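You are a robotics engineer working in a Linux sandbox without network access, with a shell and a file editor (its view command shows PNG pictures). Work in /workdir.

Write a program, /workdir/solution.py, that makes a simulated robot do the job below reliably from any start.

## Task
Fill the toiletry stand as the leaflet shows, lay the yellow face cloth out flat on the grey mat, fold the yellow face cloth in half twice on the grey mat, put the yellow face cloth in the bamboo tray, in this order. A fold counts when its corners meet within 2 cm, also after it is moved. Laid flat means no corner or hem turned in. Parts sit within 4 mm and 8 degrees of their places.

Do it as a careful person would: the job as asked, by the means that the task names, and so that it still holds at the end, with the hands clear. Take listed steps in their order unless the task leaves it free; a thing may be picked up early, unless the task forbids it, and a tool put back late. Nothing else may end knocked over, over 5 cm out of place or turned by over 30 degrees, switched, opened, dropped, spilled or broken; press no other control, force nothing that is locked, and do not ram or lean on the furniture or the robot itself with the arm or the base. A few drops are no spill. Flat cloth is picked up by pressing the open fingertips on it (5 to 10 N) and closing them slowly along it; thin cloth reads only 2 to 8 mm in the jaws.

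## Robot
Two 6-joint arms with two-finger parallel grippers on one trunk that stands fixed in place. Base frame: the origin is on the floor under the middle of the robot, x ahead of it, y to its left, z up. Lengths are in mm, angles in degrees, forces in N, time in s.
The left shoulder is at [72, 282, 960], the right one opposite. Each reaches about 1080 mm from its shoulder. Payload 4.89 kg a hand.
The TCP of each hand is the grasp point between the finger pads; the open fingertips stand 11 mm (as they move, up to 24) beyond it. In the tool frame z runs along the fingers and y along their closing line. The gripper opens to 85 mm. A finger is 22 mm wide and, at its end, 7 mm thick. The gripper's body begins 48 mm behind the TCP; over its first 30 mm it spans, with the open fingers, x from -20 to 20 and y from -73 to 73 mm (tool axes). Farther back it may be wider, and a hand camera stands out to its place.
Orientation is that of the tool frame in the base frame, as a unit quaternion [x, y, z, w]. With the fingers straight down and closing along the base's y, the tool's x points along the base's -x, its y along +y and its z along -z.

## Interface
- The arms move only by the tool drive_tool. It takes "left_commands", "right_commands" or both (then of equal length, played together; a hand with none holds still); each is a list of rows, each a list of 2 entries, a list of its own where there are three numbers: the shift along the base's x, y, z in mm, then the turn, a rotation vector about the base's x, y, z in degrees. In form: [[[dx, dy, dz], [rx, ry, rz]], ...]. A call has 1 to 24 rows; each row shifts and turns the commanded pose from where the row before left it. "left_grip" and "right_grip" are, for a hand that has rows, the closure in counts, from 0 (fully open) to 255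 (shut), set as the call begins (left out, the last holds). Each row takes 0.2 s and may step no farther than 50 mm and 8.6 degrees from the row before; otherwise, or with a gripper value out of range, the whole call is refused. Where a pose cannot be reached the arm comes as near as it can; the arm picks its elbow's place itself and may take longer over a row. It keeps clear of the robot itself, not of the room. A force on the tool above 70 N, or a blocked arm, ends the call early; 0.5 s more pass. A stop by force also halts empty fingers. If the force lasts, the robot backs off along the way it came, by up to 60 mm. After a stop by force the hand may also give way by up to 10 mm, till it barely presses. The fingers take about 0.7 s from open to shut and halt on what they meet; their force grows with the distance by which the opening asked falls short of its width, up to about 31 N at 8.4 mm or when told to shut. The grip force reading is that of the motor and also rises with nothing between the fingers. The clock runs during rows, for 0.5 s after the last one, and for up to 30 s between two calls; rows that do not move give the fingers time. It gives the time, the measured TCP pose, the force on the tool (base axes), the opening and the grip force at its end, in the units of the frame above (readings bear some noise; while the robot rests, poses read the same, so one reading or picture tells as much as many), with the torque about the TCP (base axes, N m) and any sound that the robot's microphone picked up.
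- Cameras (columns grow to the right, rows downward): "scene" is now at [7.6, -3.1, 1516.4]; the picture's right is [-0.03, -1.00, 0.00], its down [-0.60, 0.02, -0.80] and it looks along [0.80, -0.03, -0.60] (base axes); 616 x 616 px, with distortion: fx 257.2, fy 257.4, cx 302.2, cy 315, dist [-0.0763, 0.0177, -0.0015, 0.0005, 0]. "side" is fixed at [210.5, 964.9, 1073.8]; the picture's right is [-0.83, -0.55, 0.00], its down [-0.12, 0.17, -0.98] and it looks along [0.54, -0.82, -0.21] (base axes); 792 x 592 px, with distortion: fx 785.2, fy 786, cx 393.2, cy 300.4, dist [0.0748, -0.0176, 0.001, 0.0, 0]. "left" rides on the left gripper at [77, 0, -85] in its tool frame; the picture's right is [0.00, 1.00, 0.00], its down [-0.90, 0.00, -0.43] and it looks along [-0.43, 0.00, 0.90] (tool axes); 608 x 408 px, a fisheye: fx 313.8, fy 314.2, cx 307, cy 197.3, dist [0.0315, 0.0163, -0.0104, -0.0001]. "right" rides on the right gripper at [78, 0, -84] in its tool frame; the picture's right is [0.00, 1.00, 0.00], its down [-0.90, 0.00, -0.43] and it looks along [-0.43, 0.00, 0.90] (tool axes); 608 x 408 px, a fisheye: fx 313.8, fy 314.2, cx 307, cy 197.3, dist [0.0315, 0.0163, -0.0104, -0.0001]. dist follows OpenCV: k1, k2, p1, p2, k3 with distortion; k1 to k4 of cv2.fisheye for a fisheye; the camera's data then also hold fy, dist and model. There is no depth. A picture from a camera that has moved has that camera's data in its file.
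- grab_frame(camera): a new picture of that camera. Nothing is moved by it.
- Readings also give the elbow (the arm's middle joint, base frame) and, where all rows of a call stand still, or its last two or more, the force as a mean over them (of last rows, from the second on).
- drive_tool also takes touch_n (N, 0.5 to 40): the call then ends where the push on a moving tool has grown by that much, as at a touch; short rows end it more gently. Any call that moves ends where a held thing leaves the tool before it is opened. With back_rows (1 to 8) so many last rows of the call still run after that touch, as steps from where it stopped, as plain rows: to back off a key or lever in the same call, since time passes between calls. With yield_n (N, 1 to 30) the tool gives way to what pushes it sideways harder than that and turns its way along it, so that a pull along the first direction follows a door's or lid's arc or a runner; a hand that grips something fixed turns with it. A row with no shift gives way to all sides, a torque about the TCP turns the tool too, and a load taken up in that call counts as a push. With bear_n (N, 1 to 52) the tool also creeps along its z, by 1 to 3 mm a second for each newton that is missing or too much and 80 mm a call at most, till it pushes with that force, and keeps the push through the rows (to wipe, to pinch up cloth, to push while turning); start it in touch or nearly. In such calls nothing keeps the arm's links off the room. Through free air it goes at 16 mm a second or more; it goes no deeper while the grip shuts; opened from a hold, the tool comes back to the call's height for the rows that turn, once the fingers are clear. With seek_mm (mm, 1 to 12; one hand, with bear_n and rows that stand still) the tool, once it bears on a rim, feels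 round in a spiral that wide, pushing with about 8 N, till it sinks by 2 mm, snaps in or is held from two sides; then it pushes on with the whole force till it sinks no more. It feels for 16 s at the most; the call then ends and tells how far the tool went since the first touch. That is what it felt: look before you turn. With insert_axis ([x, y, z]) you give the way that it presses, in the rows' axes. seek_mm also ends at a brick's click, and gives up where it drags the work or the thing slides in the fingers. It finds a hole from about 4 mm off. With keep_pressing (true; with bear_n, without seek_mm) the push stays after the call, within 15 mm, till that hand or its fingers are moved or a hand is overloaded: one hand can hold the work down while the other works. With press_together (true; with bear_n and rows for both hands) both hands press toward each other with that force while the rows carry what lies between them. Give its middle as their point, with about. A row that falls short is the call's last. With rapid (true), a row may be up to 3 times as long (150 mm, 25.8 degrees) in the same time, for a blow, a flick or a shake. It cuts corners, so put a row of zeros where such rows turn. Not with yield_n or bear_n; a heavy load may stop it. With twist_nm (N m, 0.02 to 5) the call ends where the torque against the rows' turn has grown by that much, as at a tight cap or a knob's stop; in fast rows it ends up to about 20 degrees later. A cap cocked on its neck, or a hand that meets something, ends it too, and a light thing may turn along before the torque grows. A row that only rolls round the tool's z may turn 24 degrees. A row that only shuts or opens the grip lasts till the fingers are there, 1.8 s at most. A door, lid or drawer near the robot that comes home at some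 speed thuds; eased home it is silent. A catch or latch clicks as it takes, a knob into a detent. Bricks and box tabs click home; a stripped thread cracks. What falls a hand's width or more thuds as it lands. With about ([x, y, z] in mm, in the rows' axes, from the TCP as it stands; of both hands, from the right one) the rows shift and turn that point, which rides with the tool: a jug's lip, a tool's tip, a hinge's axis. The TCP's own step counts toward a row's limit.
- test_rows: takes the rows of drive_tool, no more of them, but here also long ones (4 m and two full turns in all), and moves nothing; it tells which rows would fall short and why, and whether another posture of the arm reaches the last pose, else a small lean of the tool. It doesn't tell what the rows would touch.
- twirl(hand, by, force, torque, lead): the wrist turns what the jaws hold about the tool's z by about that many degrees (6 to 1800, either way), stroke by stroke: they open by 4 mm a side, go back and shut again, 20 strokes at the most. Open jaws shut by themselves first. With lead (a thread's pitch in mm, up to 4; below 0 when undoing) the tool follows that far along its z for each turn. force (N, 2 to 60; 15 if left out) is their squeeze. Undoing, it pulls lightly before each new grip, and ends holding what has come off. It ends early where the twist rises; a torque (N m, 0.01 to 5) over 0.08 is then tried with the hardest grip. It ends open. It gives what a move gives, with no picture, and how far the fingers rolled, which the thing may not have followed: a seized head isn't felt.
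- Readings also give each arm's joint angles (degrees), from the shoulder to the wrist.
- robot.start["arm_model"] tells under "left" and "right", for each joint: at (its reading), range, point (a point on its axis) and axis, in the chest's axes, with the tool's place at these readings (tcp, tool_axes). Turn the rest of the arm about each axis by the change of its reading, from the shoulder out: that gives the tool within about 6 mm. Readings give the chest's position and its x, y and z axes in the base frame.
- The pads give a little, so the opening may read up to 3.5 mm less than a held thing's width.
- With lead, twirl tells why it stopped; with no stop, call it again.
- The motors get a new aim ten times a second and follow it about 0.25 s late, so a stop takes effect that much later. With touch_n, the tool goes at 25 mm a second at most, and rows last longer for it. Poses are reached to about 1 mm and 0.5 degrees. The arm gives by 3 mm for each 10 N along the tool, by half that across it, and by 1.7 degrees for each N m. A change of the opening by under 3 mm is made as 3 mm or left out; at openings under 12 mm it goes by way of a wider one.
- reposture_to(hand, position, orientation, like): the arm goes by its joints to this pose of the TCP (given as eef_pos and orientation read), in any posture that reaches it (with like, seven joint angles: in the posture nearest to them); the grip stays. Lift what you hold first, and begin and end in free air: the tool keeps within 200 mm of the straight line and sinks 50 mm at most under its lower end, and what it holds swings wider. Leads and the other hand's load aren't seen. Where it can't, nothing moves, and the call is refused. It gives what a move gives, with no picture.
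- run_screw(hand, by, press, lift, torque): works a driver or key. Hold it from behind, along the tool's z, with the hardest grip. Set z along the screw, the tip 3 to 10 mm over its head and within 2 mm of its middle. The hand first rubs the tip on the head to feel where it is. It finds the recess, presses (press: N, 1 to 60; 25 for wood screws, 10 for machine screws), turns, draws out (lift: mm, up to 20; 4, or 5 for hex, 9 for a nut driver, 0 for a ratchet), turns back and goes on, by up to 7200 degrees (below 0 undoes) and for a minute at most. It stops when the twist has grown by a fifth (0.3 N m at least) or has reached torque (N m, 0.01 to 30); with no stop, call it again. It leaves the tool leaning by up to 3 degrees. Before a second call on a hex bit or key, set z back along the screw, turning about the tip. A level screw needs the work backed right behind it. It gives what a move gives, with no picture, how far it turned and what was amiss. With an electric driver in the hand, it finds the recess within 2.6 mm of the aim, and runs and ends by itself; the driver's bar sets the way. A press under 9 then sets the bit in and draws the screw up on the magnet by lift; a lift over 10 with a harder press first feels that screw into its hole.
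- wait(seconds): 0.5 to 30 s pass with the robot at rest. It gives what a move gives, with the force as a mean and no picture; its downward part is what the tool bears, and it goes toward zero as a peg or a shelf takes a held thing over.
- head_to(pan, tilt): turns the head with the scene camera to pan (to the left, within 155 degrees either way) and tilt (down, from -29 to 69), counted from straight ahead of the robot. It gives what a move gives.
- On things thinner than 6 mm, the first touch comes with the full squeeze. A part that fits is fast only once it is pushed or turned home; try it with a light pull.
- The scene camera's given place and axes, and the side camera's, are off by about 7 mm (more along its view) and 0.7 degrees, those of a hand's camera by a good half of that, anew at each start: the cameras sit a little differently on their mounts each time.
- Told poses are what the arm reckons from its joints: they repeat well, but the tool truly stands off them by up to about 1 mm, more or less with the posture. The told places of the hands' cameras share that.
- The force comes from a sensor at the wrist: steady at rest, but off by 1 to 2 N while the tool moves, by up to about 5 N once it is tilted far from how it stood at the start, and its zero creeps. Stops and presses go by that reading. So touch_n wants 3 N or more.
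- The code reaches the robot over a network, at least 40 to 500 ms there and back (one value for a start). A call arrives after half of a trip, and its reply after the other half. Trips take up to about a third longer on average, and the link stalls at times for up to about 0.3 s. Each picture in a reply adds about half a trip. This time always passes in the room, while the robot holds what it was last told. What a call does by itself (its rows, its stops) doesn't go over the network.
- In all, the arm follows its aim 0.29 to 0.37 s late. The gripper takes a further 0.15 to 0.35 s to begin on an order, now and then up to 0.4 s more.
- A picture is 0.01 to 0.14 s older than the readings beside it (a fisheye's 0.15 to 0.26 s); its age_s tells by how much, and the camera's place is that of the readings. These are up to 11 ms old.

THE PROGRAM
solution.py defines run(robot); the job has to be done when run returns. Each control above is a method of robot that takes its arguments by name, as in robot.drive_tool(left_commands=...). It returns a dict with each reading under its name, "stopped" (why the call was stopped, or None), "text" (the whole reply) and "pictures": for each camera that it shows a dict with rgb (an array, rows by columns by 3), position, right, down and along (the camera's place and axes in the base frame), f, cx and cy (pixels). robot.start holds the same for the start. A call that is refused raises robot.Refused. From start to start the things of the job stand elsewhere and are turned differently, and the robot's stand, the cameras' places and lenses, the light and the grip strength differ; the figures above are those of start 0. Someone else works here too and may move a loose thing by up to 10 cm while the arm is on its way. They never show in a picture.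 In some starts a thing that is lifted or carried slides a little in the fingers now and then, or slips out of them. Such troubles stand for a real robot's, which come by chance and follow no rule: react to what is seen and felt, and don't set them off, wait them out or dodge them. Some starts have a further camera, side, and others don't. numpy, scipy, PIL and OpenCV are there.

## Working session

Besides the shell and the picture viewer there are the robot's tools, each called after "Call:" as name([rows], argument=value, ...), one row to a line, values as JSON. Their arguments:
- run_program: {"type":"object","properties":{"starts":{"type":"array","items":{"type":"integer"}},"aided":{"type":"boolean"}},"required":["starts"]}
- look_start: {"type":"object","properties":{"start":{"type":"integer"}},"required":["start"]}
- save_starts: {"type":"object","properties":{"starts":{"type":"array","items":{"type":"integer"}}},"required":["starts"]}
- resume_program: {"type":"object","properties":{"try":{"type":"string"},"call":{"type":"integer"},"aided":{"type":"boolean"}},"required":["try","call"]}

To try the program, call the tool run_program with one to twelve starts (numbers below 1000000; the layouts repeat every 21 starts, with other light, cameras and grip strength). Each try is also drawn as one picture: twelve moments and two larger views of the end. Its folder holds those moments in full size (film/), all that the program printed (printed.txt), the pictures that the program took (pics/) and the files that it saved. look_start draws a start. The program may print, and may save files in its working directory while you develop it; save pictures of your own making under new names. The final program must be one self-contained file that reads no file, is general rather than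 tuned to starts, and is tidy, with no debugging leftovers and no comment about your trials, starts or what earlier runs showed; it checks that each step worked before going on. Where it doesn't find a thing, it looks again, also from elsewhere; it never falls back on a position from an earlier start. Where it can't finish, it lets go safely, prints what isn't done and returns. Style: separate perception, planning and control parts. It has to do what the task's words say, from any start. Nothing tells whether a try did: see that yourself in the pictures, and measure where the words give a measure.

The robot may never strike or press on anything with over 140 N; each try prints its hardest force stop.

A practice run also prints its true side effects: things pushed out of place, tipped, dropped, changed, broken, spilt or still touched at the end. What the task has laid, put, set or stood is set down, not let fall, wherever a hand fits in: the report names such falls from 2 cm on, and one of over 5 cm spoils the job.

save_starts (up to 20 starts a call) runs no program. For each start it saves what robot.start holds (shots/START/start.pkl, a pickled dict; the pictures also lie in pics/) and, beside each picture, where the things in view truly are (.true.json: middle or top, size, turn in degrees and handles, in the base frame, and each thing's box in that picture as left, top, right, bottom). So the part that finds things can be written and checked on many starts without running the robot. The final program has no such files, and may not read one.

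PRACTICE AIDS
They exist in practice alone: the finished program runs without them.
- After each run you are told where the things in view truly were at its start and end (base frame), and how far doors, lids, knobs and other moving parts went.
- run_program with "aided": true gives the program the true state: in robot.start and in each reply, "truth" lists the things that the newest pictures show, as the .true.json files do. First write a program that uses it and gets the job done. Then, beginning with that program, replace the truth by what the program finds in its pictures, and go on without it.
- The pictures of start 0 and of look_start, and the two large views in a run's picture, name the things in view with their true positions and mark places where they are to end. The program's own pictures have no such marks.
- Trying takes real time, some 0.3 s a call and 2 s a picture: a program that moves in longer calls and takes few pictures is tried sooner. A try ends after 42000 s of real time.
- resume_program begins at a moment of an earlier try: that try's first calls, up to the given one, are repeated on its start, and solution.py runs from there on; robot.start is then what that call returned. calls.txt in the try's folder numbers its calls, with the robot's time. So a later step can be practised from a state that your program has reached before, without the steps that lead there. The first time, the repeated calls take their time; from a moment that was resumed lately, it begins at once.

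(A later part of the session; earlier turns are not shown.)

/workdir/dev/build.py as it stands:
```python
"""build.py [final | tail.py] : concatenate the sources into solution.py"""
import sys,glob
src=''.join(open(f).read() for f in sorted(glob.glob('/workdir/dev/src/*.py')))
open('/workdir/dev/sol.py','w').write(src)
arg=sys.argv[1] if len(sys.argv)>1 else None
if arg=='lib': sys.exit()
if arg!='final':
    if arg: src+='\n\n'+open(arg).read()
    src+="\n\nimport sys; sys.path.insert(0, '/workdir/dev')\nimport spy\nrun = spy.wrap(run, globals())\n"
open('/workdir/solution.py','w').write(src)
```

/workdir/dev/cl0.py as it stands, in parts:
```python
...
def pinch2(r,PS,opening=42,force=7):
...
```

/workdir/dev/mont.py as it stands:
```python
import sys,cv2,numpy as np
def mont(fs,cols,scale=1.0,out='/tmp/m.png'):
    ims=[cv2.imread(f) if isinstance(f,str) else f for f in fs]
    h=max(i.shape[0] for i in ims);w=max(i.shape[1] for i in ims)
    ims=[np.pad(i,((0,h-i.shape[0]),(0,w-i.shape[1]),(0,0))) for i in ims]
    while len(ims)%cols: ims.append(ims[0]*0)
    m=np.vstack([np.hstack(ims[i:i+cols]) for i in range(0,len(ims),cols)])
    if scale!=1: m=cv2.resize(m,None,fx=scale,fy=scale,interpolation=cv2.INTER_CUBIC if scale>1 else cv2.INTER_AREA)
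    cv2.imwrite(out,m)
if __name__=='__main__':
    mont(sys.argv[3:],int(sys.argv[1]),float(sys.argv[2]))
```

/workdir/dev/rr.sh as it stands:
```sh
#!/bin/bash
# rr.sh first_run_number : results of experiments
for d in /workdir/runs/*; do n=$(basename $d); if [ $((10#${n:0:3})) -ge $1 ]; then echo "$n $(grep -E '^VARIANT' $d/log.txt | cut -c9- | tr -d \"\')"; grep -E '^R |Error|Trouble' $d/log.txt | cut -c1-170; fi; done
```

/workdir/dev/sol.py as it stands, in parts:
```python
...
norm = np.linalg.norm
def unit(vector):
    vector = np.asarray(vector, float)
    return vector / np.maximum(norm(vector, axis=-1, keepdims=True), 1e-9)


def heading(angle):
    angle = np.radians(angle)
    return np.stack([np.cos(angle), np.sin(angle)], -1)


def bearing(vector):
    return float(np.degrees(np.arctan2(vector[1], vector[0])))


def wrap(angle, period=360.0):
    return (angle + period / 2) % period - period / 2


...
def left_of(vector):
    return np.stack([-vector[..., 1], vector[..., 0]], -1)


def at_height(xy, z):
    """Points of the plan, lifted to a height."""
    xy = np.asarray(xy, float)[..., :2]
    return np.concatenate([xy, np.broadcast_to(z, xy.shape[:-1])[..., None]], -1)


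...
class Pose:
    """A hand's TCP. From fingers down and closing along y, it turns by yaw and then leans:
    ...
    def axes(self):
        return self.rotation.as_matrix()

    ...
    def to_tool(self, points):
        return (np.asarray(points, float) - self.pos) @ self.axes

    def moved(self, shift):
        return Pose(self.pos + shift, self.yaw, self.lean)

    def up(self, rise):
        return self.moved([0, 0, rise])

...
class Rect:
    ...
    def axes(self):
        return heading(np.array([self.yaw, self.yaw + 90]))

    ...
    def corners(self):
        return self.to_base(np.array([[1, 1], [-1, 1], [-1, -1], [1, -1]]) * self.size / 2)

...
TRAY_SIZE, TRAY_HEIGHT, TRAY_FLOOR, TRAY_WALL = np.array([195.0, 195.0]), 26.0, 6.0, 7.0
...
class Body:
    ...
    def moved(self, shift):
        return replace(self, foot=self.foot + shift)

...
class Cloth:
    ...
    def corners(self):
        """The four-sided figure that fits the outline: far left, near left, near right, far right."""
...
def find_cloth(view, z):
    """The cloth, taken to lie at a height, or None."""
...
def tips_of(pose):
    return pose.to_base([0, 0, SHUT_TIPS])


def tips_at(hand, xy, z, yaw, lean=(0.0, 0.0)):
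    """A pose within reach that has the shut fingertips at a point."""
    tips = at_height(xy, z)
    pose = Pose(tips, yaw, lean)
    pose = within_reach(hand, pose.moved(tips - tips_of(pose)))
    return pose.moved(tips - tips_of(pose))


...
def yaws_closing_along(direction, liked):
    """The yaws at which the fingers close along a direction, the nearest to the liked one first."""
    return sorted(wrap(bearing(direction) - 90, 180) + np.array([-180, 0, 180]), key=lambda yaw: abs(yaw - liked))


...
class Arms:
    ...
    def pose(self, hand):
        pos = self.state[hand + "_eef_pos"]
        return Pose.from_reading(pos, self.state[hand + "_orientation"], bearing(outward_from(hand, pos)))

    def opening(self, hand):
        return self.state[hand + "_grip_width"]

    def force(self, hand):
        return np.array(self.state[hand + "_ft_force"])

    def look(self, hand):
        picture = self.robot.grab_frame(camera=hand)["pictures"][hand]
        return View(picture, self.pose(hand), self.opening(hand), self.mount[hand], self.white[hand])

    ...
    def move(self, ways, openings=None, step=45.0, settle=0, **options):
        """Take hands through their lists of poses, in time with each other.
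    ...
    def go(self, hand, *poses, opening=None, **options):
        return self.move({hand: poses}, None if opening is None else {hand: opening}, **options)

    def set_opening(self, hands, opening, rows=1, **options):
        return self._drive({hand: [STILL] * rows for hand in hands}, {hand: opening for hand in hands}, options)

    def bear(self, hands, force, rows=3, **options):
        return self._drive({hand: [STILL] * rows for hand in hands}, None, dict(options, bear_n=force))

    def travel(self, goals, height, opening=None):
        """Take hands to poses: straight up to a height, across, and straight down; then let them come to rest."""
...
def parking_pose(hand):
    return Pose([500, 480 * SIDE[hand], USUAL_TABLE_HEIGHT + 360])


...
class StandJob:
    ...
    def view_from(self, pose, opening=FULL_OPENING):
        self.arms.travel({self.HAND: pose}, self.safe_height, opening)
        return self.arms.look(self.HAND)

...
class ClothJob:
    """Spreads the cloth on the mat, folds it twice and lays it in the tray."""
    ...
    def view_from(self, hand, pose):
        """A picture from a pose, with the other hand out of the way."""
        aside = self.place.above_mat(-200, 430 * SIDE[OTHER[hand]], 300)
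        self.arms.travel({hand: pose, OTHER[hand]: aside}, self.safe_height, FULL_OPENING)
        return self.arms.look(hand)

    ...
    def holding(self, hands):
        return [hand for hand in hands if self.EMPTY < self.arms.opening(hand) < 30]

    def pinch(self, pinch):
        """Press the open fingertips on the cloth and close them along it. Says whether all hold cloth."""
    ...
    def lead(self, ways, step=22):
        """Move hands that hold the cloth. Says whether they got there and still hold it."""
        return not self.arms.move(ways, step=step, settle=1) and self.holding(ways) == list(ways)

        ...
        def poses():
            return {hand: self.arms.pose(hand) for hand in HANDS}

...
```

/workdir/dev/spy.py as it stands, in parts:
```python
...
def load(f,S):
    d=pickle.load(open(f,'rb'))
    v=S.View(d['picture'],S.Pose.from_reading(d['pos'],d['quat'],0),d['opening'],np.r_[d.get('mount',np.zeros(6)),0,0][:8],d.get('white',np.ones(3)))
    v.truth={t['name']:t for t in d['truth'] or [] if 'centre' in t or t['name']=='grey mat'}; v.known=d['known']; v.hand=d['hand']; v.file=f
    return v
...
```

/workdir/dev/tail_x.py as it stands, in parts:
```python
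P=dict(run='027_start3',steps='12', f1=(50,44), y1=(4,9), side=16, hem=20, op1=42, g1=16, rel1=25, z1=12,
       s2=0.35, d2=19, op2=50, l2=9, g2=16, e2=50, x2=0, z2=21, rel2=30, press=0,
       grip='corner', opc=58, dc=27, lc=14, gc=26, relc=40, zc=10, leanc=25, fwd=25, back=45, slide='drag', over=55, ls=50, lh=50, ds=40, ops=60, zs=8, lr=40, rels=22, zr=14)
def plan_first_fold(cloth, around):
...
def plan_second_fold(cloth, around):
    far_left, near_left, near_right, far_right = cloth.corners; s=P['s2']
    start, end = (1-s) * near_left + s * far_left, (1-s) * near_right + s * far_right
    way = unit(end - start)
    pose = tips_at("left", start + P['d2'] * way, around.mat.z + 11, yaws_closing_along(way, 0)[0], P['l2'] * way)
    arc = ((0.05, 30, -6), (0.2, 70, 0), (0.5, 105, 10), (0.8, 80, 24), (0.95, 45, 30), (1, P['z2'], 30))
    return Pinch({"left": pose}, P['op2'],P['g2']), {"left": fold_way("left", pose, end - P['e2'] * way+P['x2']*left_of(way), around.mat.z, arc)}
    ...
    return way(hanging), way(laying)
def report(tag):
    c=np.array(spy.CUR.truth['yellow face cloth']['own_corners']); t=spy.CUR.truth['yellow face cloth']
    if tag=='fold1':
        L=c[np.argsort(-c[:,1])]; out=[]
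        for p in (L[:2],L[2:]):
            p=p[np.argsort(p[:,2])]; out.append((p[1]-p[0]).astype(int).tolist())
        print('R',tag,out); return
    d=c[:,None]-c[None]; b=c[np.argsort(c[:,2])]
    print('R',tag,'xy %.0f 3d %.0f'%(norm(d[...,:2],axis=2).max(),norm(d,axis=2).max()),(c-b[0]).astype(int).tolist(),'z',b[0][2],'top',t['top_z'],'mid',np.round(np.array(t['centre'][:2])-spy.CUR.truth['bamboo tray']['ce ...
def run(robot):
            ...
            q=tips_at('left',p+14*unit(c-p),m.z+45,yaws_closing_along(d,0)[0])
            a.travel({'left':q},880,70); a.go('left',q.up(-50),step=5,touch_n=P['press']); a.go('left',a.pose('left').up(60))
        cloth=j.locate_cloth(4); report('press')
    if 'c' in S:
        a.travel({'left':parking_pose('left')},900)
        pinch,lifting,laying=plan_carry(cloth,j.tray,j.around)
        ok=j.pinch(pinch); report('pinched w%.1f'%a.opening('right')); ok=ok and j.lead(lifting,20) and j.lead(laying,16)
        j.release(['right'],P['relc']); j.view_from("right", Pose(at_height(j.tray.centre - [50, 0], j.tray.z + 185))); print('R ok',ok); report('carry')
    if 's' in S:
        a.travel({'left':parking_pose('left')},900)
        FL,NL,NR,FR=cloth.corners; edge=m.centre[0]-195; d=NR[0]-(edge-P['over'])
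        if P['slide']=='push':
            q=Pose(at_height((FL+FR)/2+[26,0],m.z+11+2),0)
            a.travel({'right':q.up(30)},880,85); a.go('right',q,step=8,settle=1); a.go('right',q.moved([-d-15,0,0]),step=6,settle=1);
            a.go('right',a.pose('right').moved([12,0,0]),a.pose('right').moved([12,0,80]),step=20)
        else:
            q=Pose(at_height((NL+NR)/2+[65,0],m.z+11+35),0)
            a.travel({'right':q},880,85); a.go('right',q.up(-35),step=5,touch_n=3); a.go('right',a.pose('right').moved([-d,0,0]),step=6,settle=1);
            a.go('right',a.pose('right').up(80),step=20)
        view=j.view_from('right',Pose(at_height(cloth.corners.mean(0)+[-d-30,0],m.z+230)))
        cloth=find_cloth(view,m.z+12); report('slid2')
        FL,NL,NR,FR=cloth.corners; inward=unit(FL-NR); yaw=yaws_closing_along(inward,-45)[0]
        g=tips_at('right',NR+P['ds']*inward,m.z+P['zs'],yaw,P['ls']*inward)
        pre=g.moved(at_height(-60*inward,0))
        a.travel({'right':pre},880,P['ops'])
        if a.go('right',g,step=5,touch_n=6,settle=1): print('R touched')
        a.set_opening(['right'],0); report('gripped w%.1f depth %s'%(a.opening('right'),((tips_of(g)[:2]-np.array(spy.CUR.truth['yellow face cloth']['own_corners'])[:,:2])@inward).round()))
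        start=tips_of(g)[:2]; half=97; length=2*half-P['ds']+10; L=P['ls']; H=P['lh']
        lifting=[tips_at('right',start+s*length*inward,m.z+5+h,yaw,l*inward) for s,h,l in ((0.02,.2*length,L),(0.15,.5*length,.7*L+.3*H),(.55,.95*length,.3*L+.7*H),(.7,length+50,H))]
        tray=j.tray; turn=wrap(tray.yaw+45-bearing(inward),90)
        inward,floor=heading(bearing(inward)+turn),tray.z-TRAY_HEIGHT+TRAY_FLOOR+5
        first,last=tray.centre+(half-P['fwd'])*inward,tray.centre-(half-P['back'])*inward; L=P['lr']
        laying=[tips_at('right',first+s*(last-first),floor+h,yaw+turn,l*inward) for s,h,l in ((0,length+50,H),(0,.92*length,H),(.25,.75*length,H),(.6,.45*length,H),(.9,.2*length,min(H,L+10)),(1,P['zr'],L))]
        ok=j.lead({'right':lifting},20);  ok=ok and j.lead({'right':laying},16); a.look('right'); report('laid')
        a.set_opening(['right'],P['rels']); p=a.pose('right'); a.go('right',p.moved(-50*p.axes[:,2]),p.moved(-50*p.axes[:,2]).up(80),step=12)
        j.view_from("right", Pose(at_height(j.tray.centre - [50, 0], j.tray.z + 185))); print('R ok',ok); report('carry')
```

```bash
cd /workdir/dev; ./rr.sh 42; sed -n 6,40p ../runs/042*/log.txt | cut -c1-150
```

```text
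042_start3 {steps: c, opc: 85, dc: 60, lc: 0, gc: 36, zp: 14, cut: 85, back: 62, leanc: 0, relc: 70, zc: 8, yawc: -45}
R pinched w14.5 xy 17 3d 31 [[7, 10, 29], [0, 0, 0], [0, 16, 2], [5, 16, 1]] z 751.0 top 800.0 mid 
R ok True
R carry xy 58 3d 58 [[7, 16, 18], [0, 0, 0], [19, 36, 0], [35, 46, 0]] z 749.0 top 783.0 mid [5. 6.]
043_start3 {steps: c, opc: 70, dc: 52, lc: 0, gc: 30, zp: 18, cut: 70, back: 55, leanc: 0, relc: 60, zc: 8, yawc: -45}
R pinched w9.9 xy 12 3d 43 [[5, 1, 43], [-2, -9, 7], [-5, -1, 3], [0, 0, 0]] z 745.0 top 800.0 mid 
R ok True
R carry xy 54 3d 55 [[-24, -32, 14], [-32, -44, 6], [-30, -34, 1], [0, 0, 0]] z 748.0 top 781.0 mid [ 9. 10.]
[3] run t=283 L[ 500.   479.8 1099.8] y-0 l[0 0] F[-1 -1  0] w84.8 g0
   > plan_carry (Pinch({right:Pose([685.  -98.6 780. ] y-42 l[0. 0.])}, 85, 36), {right:(Pose([696.  -86.5 825.5] y-42 l[0. 0.]), Pose([725.2 -54.2 87
[4] pinch t=287 R[684.2 -98.8 825.2] y-42 l[0 0] F[0 1 0] w85.1 g0
[5] pinch t=290 R[685.6 -98.8 780.1] y-42 l[0 0] F[ 0  1 -1] w85.1 g0 touch_n=7.0
[6] pinch t=292 R[685.7 -98.5 770.9] y-42 l[0 0] F[0 0 1] w85.1 g0 bear_n=7.0
[7] pinch t=293 R[686.2 -98.5 765.9] y-42 l[0 0] F[0 0 4] w85.5 g0 bear_n=7.0
      C [[661, -126, 769], [649, -142, 750], [646, -129, 747], [651, -127, 745]] 0.27 784
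[8] pinch t=295 R[686.2 -98.2 765. ] y-42 l[1 0] F[0 2 5] w85.5 g0 bear_n=7.0
[9] pinch t=299 R[687.4 -98.1 776.4] y-42 l[0 0] F[2 0 9] w36.3 g2 bear_n=7.0
      C [[677, -109, 772], [669, -121, 746], [671, -102, 745], [676, -101, 745]] 0.21 793
[10] pinch t=302 R[688.2 -97.1 777.4] y-42 l[1 1] F[ 5  5 10] w14.9 g31
      C [[684, -101, 772], [677, -112, 746], [677, -95, 745], [682, -95, 745]] 0.2 792
[11] pinch t=304 R[686.1 -99.  785.2] y-42 l[0 0] F[ 0  0 -1] w14.5 g30
      C [[682, -103, 780], [675, -113, 751], [675, -97, 753], [680, -97, 752]] 0.2 800
R pinched w14.5 xy 17 3d 31 [[7, 10, 29], [0, 0, 0], [0, 16, 2], [5, 16, 1]] z 751.0 top 800.0 mid 
[12] lead t=307 R[735.4 -41.7 940.6] y-42 l[0 0] F[ 0  1 -2] w13.9 g29
      C [[731, -46, 935], [724, -56, 906], [724, -40, 909], [729, -40, 908]] 0.14 954
[13] lead t=313 R[ 750.8 -297.1  839.5] y-39 l[0 0] F[ 0  0 -1] w13.9 g29
      C [[747, -301, 834], [741, -311, 805], [740, -295, 807], [744, -295, 806]] 0.18 854
[14] lead t=316 R[ 712.3 -344.2  784.6] y-39 l[0 0] F[1 1 4] w13.9 g28
      C [[709, -348, 779], [703, -358, 749], [701, -342, 751], [706, -341, 748]] 0.2 799
[15] release t=318 R[ 712.  -344.1  785.2] y-39 l[1 0] F[ 0  0 -1] w71.0 g0
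      C [[689, -367, 786], [676, -382, 749], [695, -347, 749], [711, -337, 749]] 0.27 797
[16] release t=321 R[ 710.8 -344.5  902.8] y-39 l[0 0] F[ 0  0 -1] w71.0 g0
      C [[683, -367, 767], [676, -383, 749], [695, -347, 749], [711, -337, 749]] 0.27 783
[17] run t=324 L[ 585.2  429.8 1042.5] y0 l[0 0] F[-1  0  0] w84.8 g0 R[ 683.8 -317.5  949.9] y-0 l[0 0] F[ 0 -1 -1] w85.1 g0
[18] look right run
R ok True
R carry xy 58 3d 58 [[7, 16, 18], [0, 0, 0], [19, 36, 0], [35, 46, 0]] z 749.0 top 783.0 mid [5. 6.]
END
```

```bash
cd /workdir/dev; python3 - <<'EOF'
s=open('tail_x.py').read()
s=s[:s.index("    if 's' in S:")]
s=s.replace("slide='drag', over=55, ls=50, lh=50, ds=40, ops=60, zs=8, lr=40, rels=22, zr=14)","over=45, ls=60, ds=40, ops=72, zs=8, lr=40, rels=36, zr=24, dragf=4, tipat=55, lat=5)").replace("f1=(50,44), y1=(4,9)","f1=(50,45), y1=(6,12)")
s+='''    if 's' in S:
        a.travel({'left':parking_pose('left')},900)
        def truth(): return np.array(spy.CUR.truth['yellow face cloth']['own_corners'])
        FL,NL,NR,FR=cloth.corners; edge=m.centre[0]-195; c=(FL+NR)/2; inward=unit(FL-NR)
        q=Pose(at_height(c,m.z+11+12),bearing(inward)); goal=np.array([edge-P['over']+norm(c-NR),c[1]])
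        a.travel({'right':q.up(30)},880,85); a.go('right',q.up(-12),step=5,touch_n=P['dragf']); p=a.pose('right')
        a.go('right',Pose(at_height(goal,p.pos[2]),0),step=7,settle=1); a.go('right',a.pose('right').up(60),step=20)
        view=j.view_from('right',Pose(at_height(goal+[0,0],m.z+230)))
        cloth=find_cloth(view,m.z+10); i=cloth.corners[:,0].argmin(); NR=cloth.corners[i]; inward=unit(cloth.corners[i-2]-NR)
        report('slid seen %s %.0f true %s'%(NR.round(),bearing(inward),truth().mean(0).round()))
        yaw=yaws_closing_along(inward,-90)[0]; L=P['ls']
        g=tips_at('right',NR+P['ds']*inward+P['lat']*left_of(inward),m.z+P['zs'],yaw,L*inward)
        a.travel({'right':g.moved(at_height(-70*inward,0))},880,P['ops'])
        if a.go('right',g,step=5,touch_n=6,settle=1): print('R touched')
        a.look('right'); a.set_opening(['right'],0); a.look('right'); report('gripped w%.1f depth %s'%(a.opening('right'),g.to_tool(truth())[:,[2,0]].round().astype(int).tolist()))
        start=tips_of(g)[:2]; length=200-P['ds']+10
        lifting=[tips_at('right',start+s*length*inward,m.z+5+h,yaw,L*inward) for s,h in ((0.02,.2*length),(0.15,.5*length),(.45,.9*length),(.55,length+50))]
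        tray=j.tray; turn=wrap(tray.yaw+45-bearing(inward)-20,90)+20
        inward,floor=heading(bearing(inward)+turn),tray.z-TRAY_HEIGHT+TRAY_FLOOR
        first,last=tray.centre+P.get('first',65)*inward,tray.centre-P['tipat']*inward; R=P['lr']
        laying=[tips_at('right',first+s*(last-first),floor+h,yaw+turn,l*inward) for s,h,l in ((0,length+55,L),(0,.92*length,L),(.25,.75*length,L),(.6,.48*length,L),(.9,.24*length,R+10),(1,P['zr'],R))]
        ok=j.lead({'right':lifting},20) and j.lead({'right':laying},16); a.look('right'); report('laid')
        a.set_opening(['right'],P['rels']); print('R F',a.force('right')); p=a.pose('right'); a.go('right',p.moved(-50*p.axes[:,2]),p.moved(-50*p.axes[:,2]).up(80),step=12)
        j.view_from("right", Pose(at_height(j.tray.centre - [50, 0], j.tray.z + 185))); report('carry')
'''
open('tail_x.py','w').write(s)
EOF
python3 build.py tail_x.py; cat > queue.txt <<'EOF'
steps='12s'
steps='12s',s2=0.5,op2=70,d2=29,g2=20,e2=70,l2=6,ls=50
EOF
```

```text
(no output)
```

Call:
resume_program(try="027_start3", call=80, aided=true)

```text
start 3: the program ran to its end; ended at 334 s after 46 calls; force stops 0; side effects: none; picture: runs/044_start3/film.png
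truly, at the start (base frame, mm): toiletry stand middle [830.0, 259.0, 751.0], turned -92.0 degrees; footed soap dish middle [657.0, 424.0, 756.0], turned 131.0 degrees; shampoo bottle middle [660.0, 340.0, 782.0], turned -54.0 degrees; shower gel bottle middle [830.0, 439.0, 782.0], turned 71.0 degrees; lotion bottle middle [957.0, 442.0, 782.0], turned 173.0 degrees; tooth mug middle [756.0, 391.0, 777.0], turned -58.0 degrees; round guest soap middle [765.0, 519.0, 750.0], turned -3.0 degrees; yellow face cloth middle [962.0, -360.0, 758.0], its own corners [[1036.0, -285.0, 743.0], [993.0, -421.0, 745.0], [951.0, -462.0, 743.0], [859.0, -260.0, 748.0]], 36% lying open; grey mat top [785.0, 0.0, 743.0], turned -90.0 degrees; bamboo tray top [733.0, -317.0, 746.0], turned -84.0 degrees; bamboo tray middle [733.0, -317.0, 753.0], turned -84.0 degrees
truly, at the end (base frame, mm): toiletry stand middle [830.0, 259.0, 751.0], turned -92.0 degrees; footed soap dish middle [657.0, 424.0, 756.0], turned 131.0 degrees; shampoo bottle middle [660.0, 340.0, 782.0], turned -54.0 degrees; shower gel bottle middle [830.0, 439.0, 782.0], turned 71.0 degrees; lotion bottle middle [957.0, 442.0, 782.0], turned 173.0 degrees; tooth mug middle [756.0, 391.0, 777.0], turned -58.0 degrees; round guest soap middle [765.0, 519.0, 750.0], turned -3.0 degrees; yellow face cloth middle [733.0, -319.0, 758.0], its own corners [[673.0, -384.0, 776.0], [678.0, -400.0, 758.0], [673.0, -393.0, 754.0], [671.0, -387.0, 749.0]], 27% lying open; grey mat top [785.0, 0.0, 743.0], turned -90.0 degrees; bamboo tray top [733.0, -317.0, 746.0], turned -84.0 degrees; bamboo tray middle [733.0, -317.0, 753.0], turned -84.0 degrees
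```

Call:
resume_program(try="027_start3", call=80, aided=true)

```text
start 3: the program ran to its end; ended at 339 s after 47 calls; force stops 0; side effects: none; picture: runs/045_start3/film.png
truly, at the start (base frame, mm): toiletry stand middle [830.0, 259.0, 751.0], turned -92.0 degrees; footed soap dish middle [657.0, 424.0, 756.0], turned 131.0 degrees; shampoo bottle middle [660.0, 340.0, 782.0], turned -54.0 degrees; shower gel bottle middle [830.0, 439.0, 782.0], turned 71.0 degrees; lotion bottle middle [957.0, 442.0, 782.0], turned 173.0 degrees; tooth mug middle [756.0, 391.0, 777.0], turned -58.0 degrees; round guest soap middle [765.0, 519.0, 750.0], turned -3.0 degrees; yellow face cloth middle [962.0, -360.0, 758.0], its own corners [[1036.0, -285.0, 743.0], [993.0, -421.0, 745.0], [951.0, -462.0, 743.0], [859.0, -260.0, 748.0]], 36% lying open; grey mat top [785.0, 0.0, 743.0], turned -90.0 degrees; bamboo tray top [733.0, -317.0, 746.0], turned -84.0 degrees; bamboo tray middle [733.0, -317.0, 753.0], turned -84.0 degrees
truly, at the end (base frame, mm): toiletry stand middle [830.0, 259.0, 751.0], turned -92.0 degrees; footed soap dish middle [657.0, 424.0, 756.0], turned 131.0 degrees; shampoo bottle middle [660.0, 340.0, 782.0], turned -54.0 degrees; shower gel bottle middle [830.0, 439.0, 782.0], turned 71.0 degrees; lotion bottle middle [957.0, 442.0, 782.0], turned 173.0 degrees; tooth mug middle [756.0, 391.0, 777.0], turned -58.0 degrees; round guest soap middle [765.0, 519.0, 750.0], turned -3.0 degrees; yellow face cloth middle [730.0, -310.0, 759.0], its own corners [[671.0, -387.0, 766.0], [676.0, -398.0, 752.0], [670.0, -377.0, 754.0], [669.0, -370.0, 749.0]], 27% lying open; grey mat top [785.0, 0.0, 743.0], turned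 -90.0 degrees; bamboo tray top [733.0, -317.0, 746.0], turned -84.0 degrees; bamboo tray middle [733.0, -317.0, 753.0], turned -84.0 degrees
```

```bash
cd /workdir/dev; ./rr.sh 44; cat > pv.py <<'EOF'
"""pv.py cols scale first pattern... : raw pictures"""
import sys,cv2,glob,pickle
from mont import mont
ims=[]
for pat in sys.argv[4:]:
  for f in sorted(glob.glob('/workdir/runs/'+pat))[int(sys.argv[3]):]:
    d=pickle.load(open(f,'rb')); im=cv2.cvtColor(d['picture']['rgb'],cv2.COLOR_RGB2BGR).copy(); cv2.putText(im,f[14:-4].replace('start',''),(5,20),0,.7,(0,0,255),2); ims.append(im)
mont(ims,int(sys.argv[1]),float(sys.argv[2]))
EOF
python3 pv.py 5 0.52 -5 '044*/v*.pkl' '045*/v*.pkl'
```

```text
044_start3 {steps: 12s}
R fold1 [[0, -10, 17], [3, -9, 7]]
R fold2 xy 15 3d 22 [[2, 2, 22], [3, -13, 9], [1, -2, 5], [0, 0, 0]] z 746.0 top 778.0 mid 
R slid seen [550. -71.] 1 true [558. -64. 746.] xy 14 3d 24 [[0, 0, 24], [-8, -11, 8], [-2, -2, 5], [0, 0, 0]] z 737.0 top 775.0 mid 
R gripped w9.9 depth [[-9, 5], [-16, -4], [-7, 3], [6, 6]] xy 20 3d 25 [[-10, -1, 14], [-17, -10, 15], [-11, -3, 8], [0, 0, 0]] z 756.0 top 776.0 mid 
R laid xy 16 3d 25 [[-3, -3, 15], [3, -16, 19], [-4, -8, 11], [0, 0, 0]] z 781.0 top 800.0 mid 
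R F [-0.4 -0.3 -1.1]
R carry xy 17 3d 27 [[2, 3, 27], [7, -13, 9], [2, -6, 5], [0, 0, 0]] z 749.0 top 778.0 mid [ 0. -2.]
045_start3 {steps: 12s, s2: 0.5, op2: 70, d2: 29, g2: 20, e2: 70, l2: 6, ls: 50}
R fold1 [[-4, -11, 12], [1, -9, 7]]
R fold2 xy 27 3d 28 [[4, -15, 16], [5, -27, 5], [3, -4, 5], [0, 0, 0]] z 746.0 top 781.0 mid 
R slid seen [548. -76.] 2 true [558. -65. 746.] xy 26 3d 26 [[-8, -12, 17], [-15, -21, 5], [-1, -4, 5], [0, 0, 0]] z 739.0 top 780.0 mid 
R gripped w9.2 depth [[-10, 3], [4, -5], [3, 11], [13, 14]] xy 21 3d 26 [[-14, -12, 19], [-6, -20, 6], [-7, -4, 7], [0, 0, 0]] z 755.0 top 780.0 mid 
R laid xy 22 3d 27 [[1, -15, 22], [12, -18, 8], [0, -8, 9], [0, 0, 0]] z 774.0 top 796.0 mid 
R F [-0.7  0.3  0. ]
R carry xy 29 3d 29 [[2, -17, 17], [7, -28, 3], [1, -7, 5], [0, 0, 0]] z 749.0 top 784.0 mid [-3.  7.]
```

View /tmp/m.png

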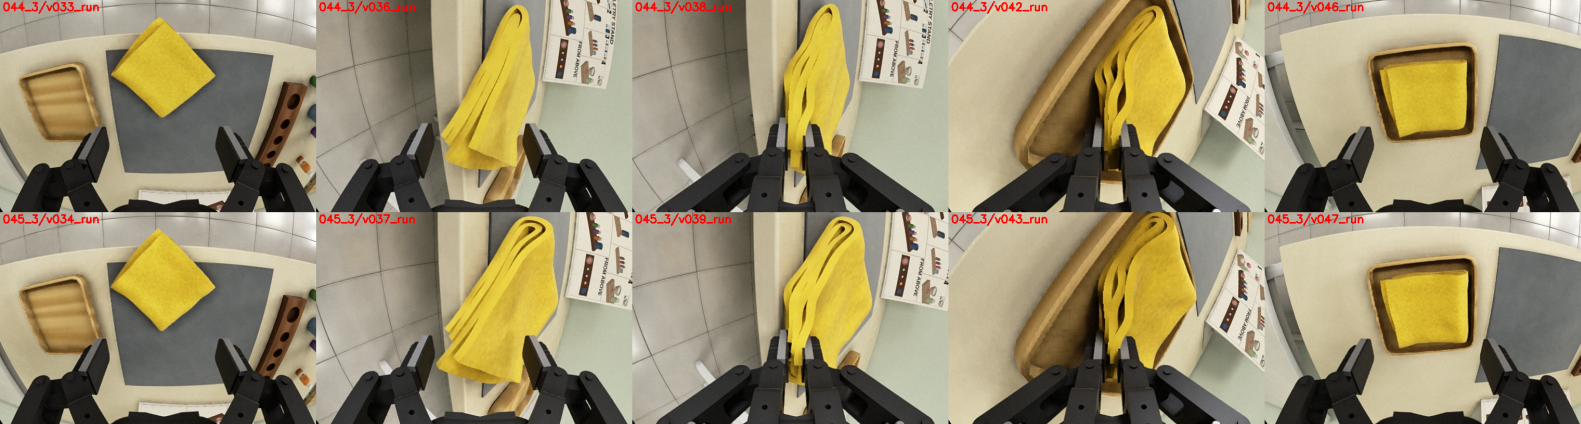

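```bash
cd /workdir/dev; python3 - <<'EOF'
s=open('tail_x.py').read()
s=s.replace("def report(tag):",'''def pinch2(self, pinch):
    hands = list(pinch.poses); adv=P.get('adv%d'%(3-len(hands)),0)
    self.arms.travel({hand: pose.up(45) for hand, pose in pinch.poses.items()}, self.safe_height, pinch.opening)
    if self.arms.move({hand: [pose] for hand, pose in pinch.poses.items()}, step=5, touch_n=self.PRESS) == "fell short":
        return False
    for _ in range(4):
        self.arms.bear(hands, self.PRESS)
        if all(self.arms.force(hand)[2] > 0.6 * self.PRESS for hand in hands):
            break
    if adv:
        d=np.array([0,-1,0]) if len(hands)==1 else np.array([-1,0,0]); n=3
        for o in np.linspace(pinch.opening,pinch.gathered,n+1)[1:]:
            self.arms.move({h:[self.arms.pose(h).moved(d*adv/n)] for h in hands},dict.fromkeys(hands,o),settle=1,bear_n=self.PRESS)
    else: self.arms.set_opening(hands, pinch.gathered, rows=2, bear_n=self.PRESS)
    self.arms.set_opening(hands, 0)
    self.arms.move({hand: [self.arms.pose(hand).up(14)] for hand in hands}, step=7, settle=1)
    return self.holding(hands) == hands
ClothJob.pinch=pinch2
def report(tag):''',1)
s=s.replace("arc = ((0.05, 30, -6),","arc = ((0.05+P.get('adv2',0)/200, 30, -6),")
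open('tail_x.py','w').write(s)
EOF
python3 build.py tail_x.py; cat > queue.txt <<'EOF'
steps='12',adv2=22,e2=39
steps='12',adv2=32,e2=34,s2=0.25
EOF
```

```text
(no output)
```

Call:
resume_program(try="027_start3", call=80, aided=true)

```text
start 3: the program ran to its end; ended at 283 s after 28 calls; force stops 0; side effects: none; picture: runs/046_start3/film.png
truly, at the start (base frame, mm): toiletry stand middle [830.0, 259.0, 751.0], turned -92.0 degrees; footed soap dish middle [657.0, 424.0, 756.0], turned 131.0 degrees; shampoo bottle middle [660.0, 340.0, 782.0], turned -54.0 degrees; shower gel bottle middle [830.0, 439.0, 782.0], turned 71.0 degrees; lotion bottle middle [957.0, 442.0, 782.0], turned 173.0 degrees; tooth mug middle [756.0, 391.0, 777.0], turned -58.0 degrees; round guest soap middle [765.0, 519.0, 750.0], turned -3.0 degrees; yellow face cloth middle [962.0, -360.0, 758.0], its own corners [[1036.0, -285.0, 743.0], [993.0, -421.0, 745.0], [951.0, -462.0, 743.0], [859.0, -260.0, 748.0]], 36% lying open; grey mat top [785.0, 0.0, 743.0], turned -90.0 degrees; bamboo tray top [733.0, -317.0, 746.0], turned -84.0 degrees; bamboo tray middle [733.0, -317.0, 753.0], turned -84.0 degrees
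truly, at the end (base frame, mm): toiletry stand middle [830.0, 259.0, 751.0], turned -92.0 degrees; footed soap dish middle [657.0, 424.0, 756.0], turned 131.0 degrees; shampoo bottle middle [660.0, 340.0, 782.0], turned -54.0 degrees; shower gel bottle middle [830.0, 439.0, 782.0], turned 71.0 degrees; lotion bottle middle [957.0, 442.0, 782.0], turned 173.0 degrees; tooth mug middle [756.0, 391.0, 777.0], turned -58.0 degrees; round guest soap middle [765.0, 519.0, 750.0], turned -3.0 degrees; yellow face cloth middle [722.0, -78.0, 755.0], its own corners [[656.0, -141.0, 769.0], [655.0, -152.0, 756.0], [656.0, -149.0, 751.0], [654.0, -140.0, 746.0]], 28% lying open; grey mat top [785.0, 0.0, 743.0], turned -90.0 degrees; bamboo tray top [733.0, -317.0, 746.0], turned -84.0 degrees; bamboo tray middle [733.0, -317.0, 753.0], turned -84.0 degrees
```

Call:
resume_program(try="027_start3", call=80, aided=true)

```text
start 3: the program ran to its end; ended at 283 s after 28 calls; force stops 0; side effects: none; picture: runs/047_start3/film.png
truly, at the start (base frame, mm): toiletry stand middle [830.0, 259.0, 751.0], turned -92.0 degrees; footed soap dish middle [657.0, 424.0, 756.0], turned 131.0 degrees; shampoo bottle middle [660.0, 340.0, 782.0], turned -54.0 degrees; shower gel bottle middle [830.0, 439.0, 782.0], turned 71.0 degrees; lotion bottle middle [957.0, 442.0, 782.0], turned 173.0 degrees; tooth mug middle [756.0, 391.0, 777.0], turned -58.0 degrees; round guest soap middle [765.0, 519.0, 750.0], turned -3.0 degrees; yellow face cloth middle [962.0, -360.0, 758.0], its own corners [[1036.0, -285.0, 743.0], [993.0, -421.0, 745.0], [951.0, -462.0, 743.0], [859.0, -260.0, 748.0]], 36% lying open; grey mat top [785.0, 0.0, 743.0], turned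 -90.0 degrees; bamboo tray top [733.0, -317.0, 746.0], turned -84.0 degrees; bamboo tray middle [733.0, -317.0, 753.0], turned -84.0 degrees
truly, at the end (base frame, mm): toiletry stand middle [830.0, 259.0, 751.0], turned -92.0 degrees; footed soap dish middle [657.0, 424.0, 756.0], turned 131.0 degrees; shampoo bottle middle [660.0, 340.0, 782.0], turned -54.0 degrees; shower gel bottle middle [830.0, 439.0, 782.0], turned 71.0 degrees; lotion bottle middle [957.0, 442.0, 782.0], turned 173.0 degrees; tooth mug middle [756.0, 391.0, 777.0], turned -58.0 degrees; round guest soap middle [765.0, 519.0, 750.0], turned -3.0 degrees; yellow face cloth middle [722.0, -79.0, 755.0], its own corners [[654.0, -144.0, 767.0], [656.0, -156.0, 755.0], [656.0, -149.0, 750.0], [654.0, -140.0, 746.0]], 28% lying open; grey mat top [785.0, 0.0, 743.0], turned -90.0 degrees; bamboo tray top [733.0, -317.0, 746.0], turned -84.0 degrees; bamboo tray middle [733.0, -317.0, 753.0], turned -84.0 degrees
```

```bash
cd /workdir/dev; ./rr.sh 46; for r in 046 047; do sed -n '/R fold1/,$p' ../runs/$r*/log.txt | cut -c1-110 | sed -n '7,26p'; done
```

```text
046_start3 {steps: 12, adv2: 22, e2: 39}
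R fold1 [[0, -10, 17], [3, -9, 7]]
R fold2 xy 12 3d 23 [[2, -1, 23], [1, -12, 10], [2, -9, 5], [0, 0, 0]] z 746.0 top 778.0 mid 
047_start3 {steps: 12, adv2: 32, e2: 34, s2: 0.25}
R fold1 [[1, -10, 17], [3, -9, 7]]
R fold2 xy 16 3d 21 [[0, -4, 21], [2, -16, 9], [2, -9, 4], [0, 0, 0]] z 746.0 top 777.0 mid 
[19] pinch2 t=262 L[707.8 120.1 769. ] y0 l[ 0 -9] F[-2  4  7] w39.3 g1 bear_n=7.0
      C [[660, 143, 746], [656, 133, 765], [657, -149, 753], [654, -140, 746]] 0.52 772
[20] pinch2 t=264 L[707.8 112.1 769.9] y0 l[ 0 -9] F[-1  1  5] w27.7 g0 bear_n=7.0
      C [[664, 139, 746], [659, 126, 776], [657, -149, 753], [654, -140, 746]] 0.5 779
[21] pinch2 t=266 L[708.  105.6 770.8] y0 l[ 0 -9] F[-1  3  8] w15.5 g2 bear_n=7.0
      C [[666, 131, 750], [659, 110, 785], [657, -149, 753], [654, -140, 746]] 0.49 785
[22] pinch2 t=268 L[708.4 105.3 771.3] y0 l[ 0 -9] F[0 1 8] w7.6 g26
      C [[667, 128, 746], [659, 107, 786], [657, -149, 753], [654, -140, 746]] 0.48 786
[23] pinch2 t=270 L[707.8 104.9 781.5] y0 l[ 0 -9] F[-1  0  0] w6.9 g24
      C [[667, 128, 755], [657, 106, 794], [657, -149, 753], [654, -140, 746]] 0.48 794
[24] lead t=275 L[ 705.9 -120.4  784.6] y-0 l[ 2 28] F[-1  0  0] w6.9 g24
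      C [[669, -85, 779], [659, -141, 783], [657, -149, 751], [654, -140, 746]] 0.27 800
[25] release t=276 L[ 706.2 -120.2  783.6] y-0 l[ 3 28] F[-1 -1 -1] w29.7 g0
      C [[657, -126, 791], [659, -146, 778], [657, -149, 751], [654, -141, 746]] 0.27 791
[26] release t=279 L[ 703.  -147.6  904.1] y-0 l[ 8 23] F[-1 -1 -1] w29.7 g0
      C [[656, -141, 769], [655, -152, 756], [656, -149, 751], [654, -140, 746]] 0.28 778
[27] locate_cloth t=282 L[ 674.8    9.5 1118.1] y0 l[6 0] F[-1 -1  0] w85.1 g0 R[ 585.3 -430.1 1042.9] y-0 l[0
[28] look left locate_cloth
   > find_cloth Cloth([141.8 148. ] b4.8 w4.2 whole=True [[793, -2], [653, 0], [655, -153], [798, -144]])
R fold2 xy 12 3d 23 [[2, -1, 23], [1, -12, 10], [2, -9, 5], [0, 0, 0]] z 746.0 top 778.0 mid 
[19] pinch2 t=262 L[693.8 117.2 769.1] y-0 l[ 0 -9] F[-1  4  7] w39.6 g2 bear_n=7.0
      C [[658, 137, 746], [657, 123, 773], [657, -149, 753], [654, -140, 746]] 0.51 773
[20] pinch2 t=264 L[693.9 105.8 769.7] y-0 l[ 0 -9] F[-2  1  6] w26.7 g1 bear_n=7.0
      C [[660, 126, 746], [659, 110, 781], [657, -149, 753], [654, -140, 746]] 0.5 781
[21] pinch2 t=266 L[693.6  96.2 771. ] y0 l[ 0 -9] F[0 4 8] w14.9 g3 bear_n=7.0
      C [[658, 107, 749], [661, 85, 785], [657, -149, 753], [654, -140, 746]] 0.47 785
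[22] pinch2 t=267 L[694.   95.2 771.8] y0 l[ 0 -9] F[-1  2  9] w8.2 g31
      C [[660, 105, 749], [662, 87, 786], [657, -149, 753], [654, -140, 746]] 0.47 786
[23] pinch2 t=269 L[693.4  94.8 781.8] y0 l[ 0 -9] F[-1  0  0] w6.9 g27
      C [[660, 105, 758], [661, 88, 796], [657, -149, 753], [654, -140, 746]] 0.47 796
[24] lead t=274 L[ 692.3 -125.2  784.8] y0 l[ 1 29] F[-1  0  0] w6.3 g27
      C [[662, -101, 773], [661, -141, 790], [657, -149, 751], [654, -140, 746]] 0.26 798
[25] release t=276 L[ 692.3 -125.   784.8] y0 l[ 1 29] F[-1  0 -1] w29.7 g0
      C [[658, -104, 779], [660, -149, 780], [657, -149, 751], [654, -140, 746]] 0.27 787
[26] release t=279 L[ 691.2 -153.8  904.5] y-0 l[ 8 23] F[-1 -1 -1] w29.7 g0
      C [[654, -144, 767], [656, -156, 755], [656, -149, 750], [654, -140, 746]] 0.28 777
[27] locate_cloth t=282 L[ 674.8    9.3 1118.2] y0 l[6 0] F[-1 -1  0] w85.1 g0 R[ 584.7 -429.8 1043.3] y-0 l[0
[28] look left locate_cloth
   > find_cloth Cloth([142.6 148.5] b5.8 w4.3 whole=True [[794, -3], [654, -1], [653, -155], [798, -146]])
R fold2 xy 16 3d 21 [[0, -4, 21], [2, -16, 9], [2, -9, 4], [0, 0, 0]] z 746.0 top 777.0 mid 
```

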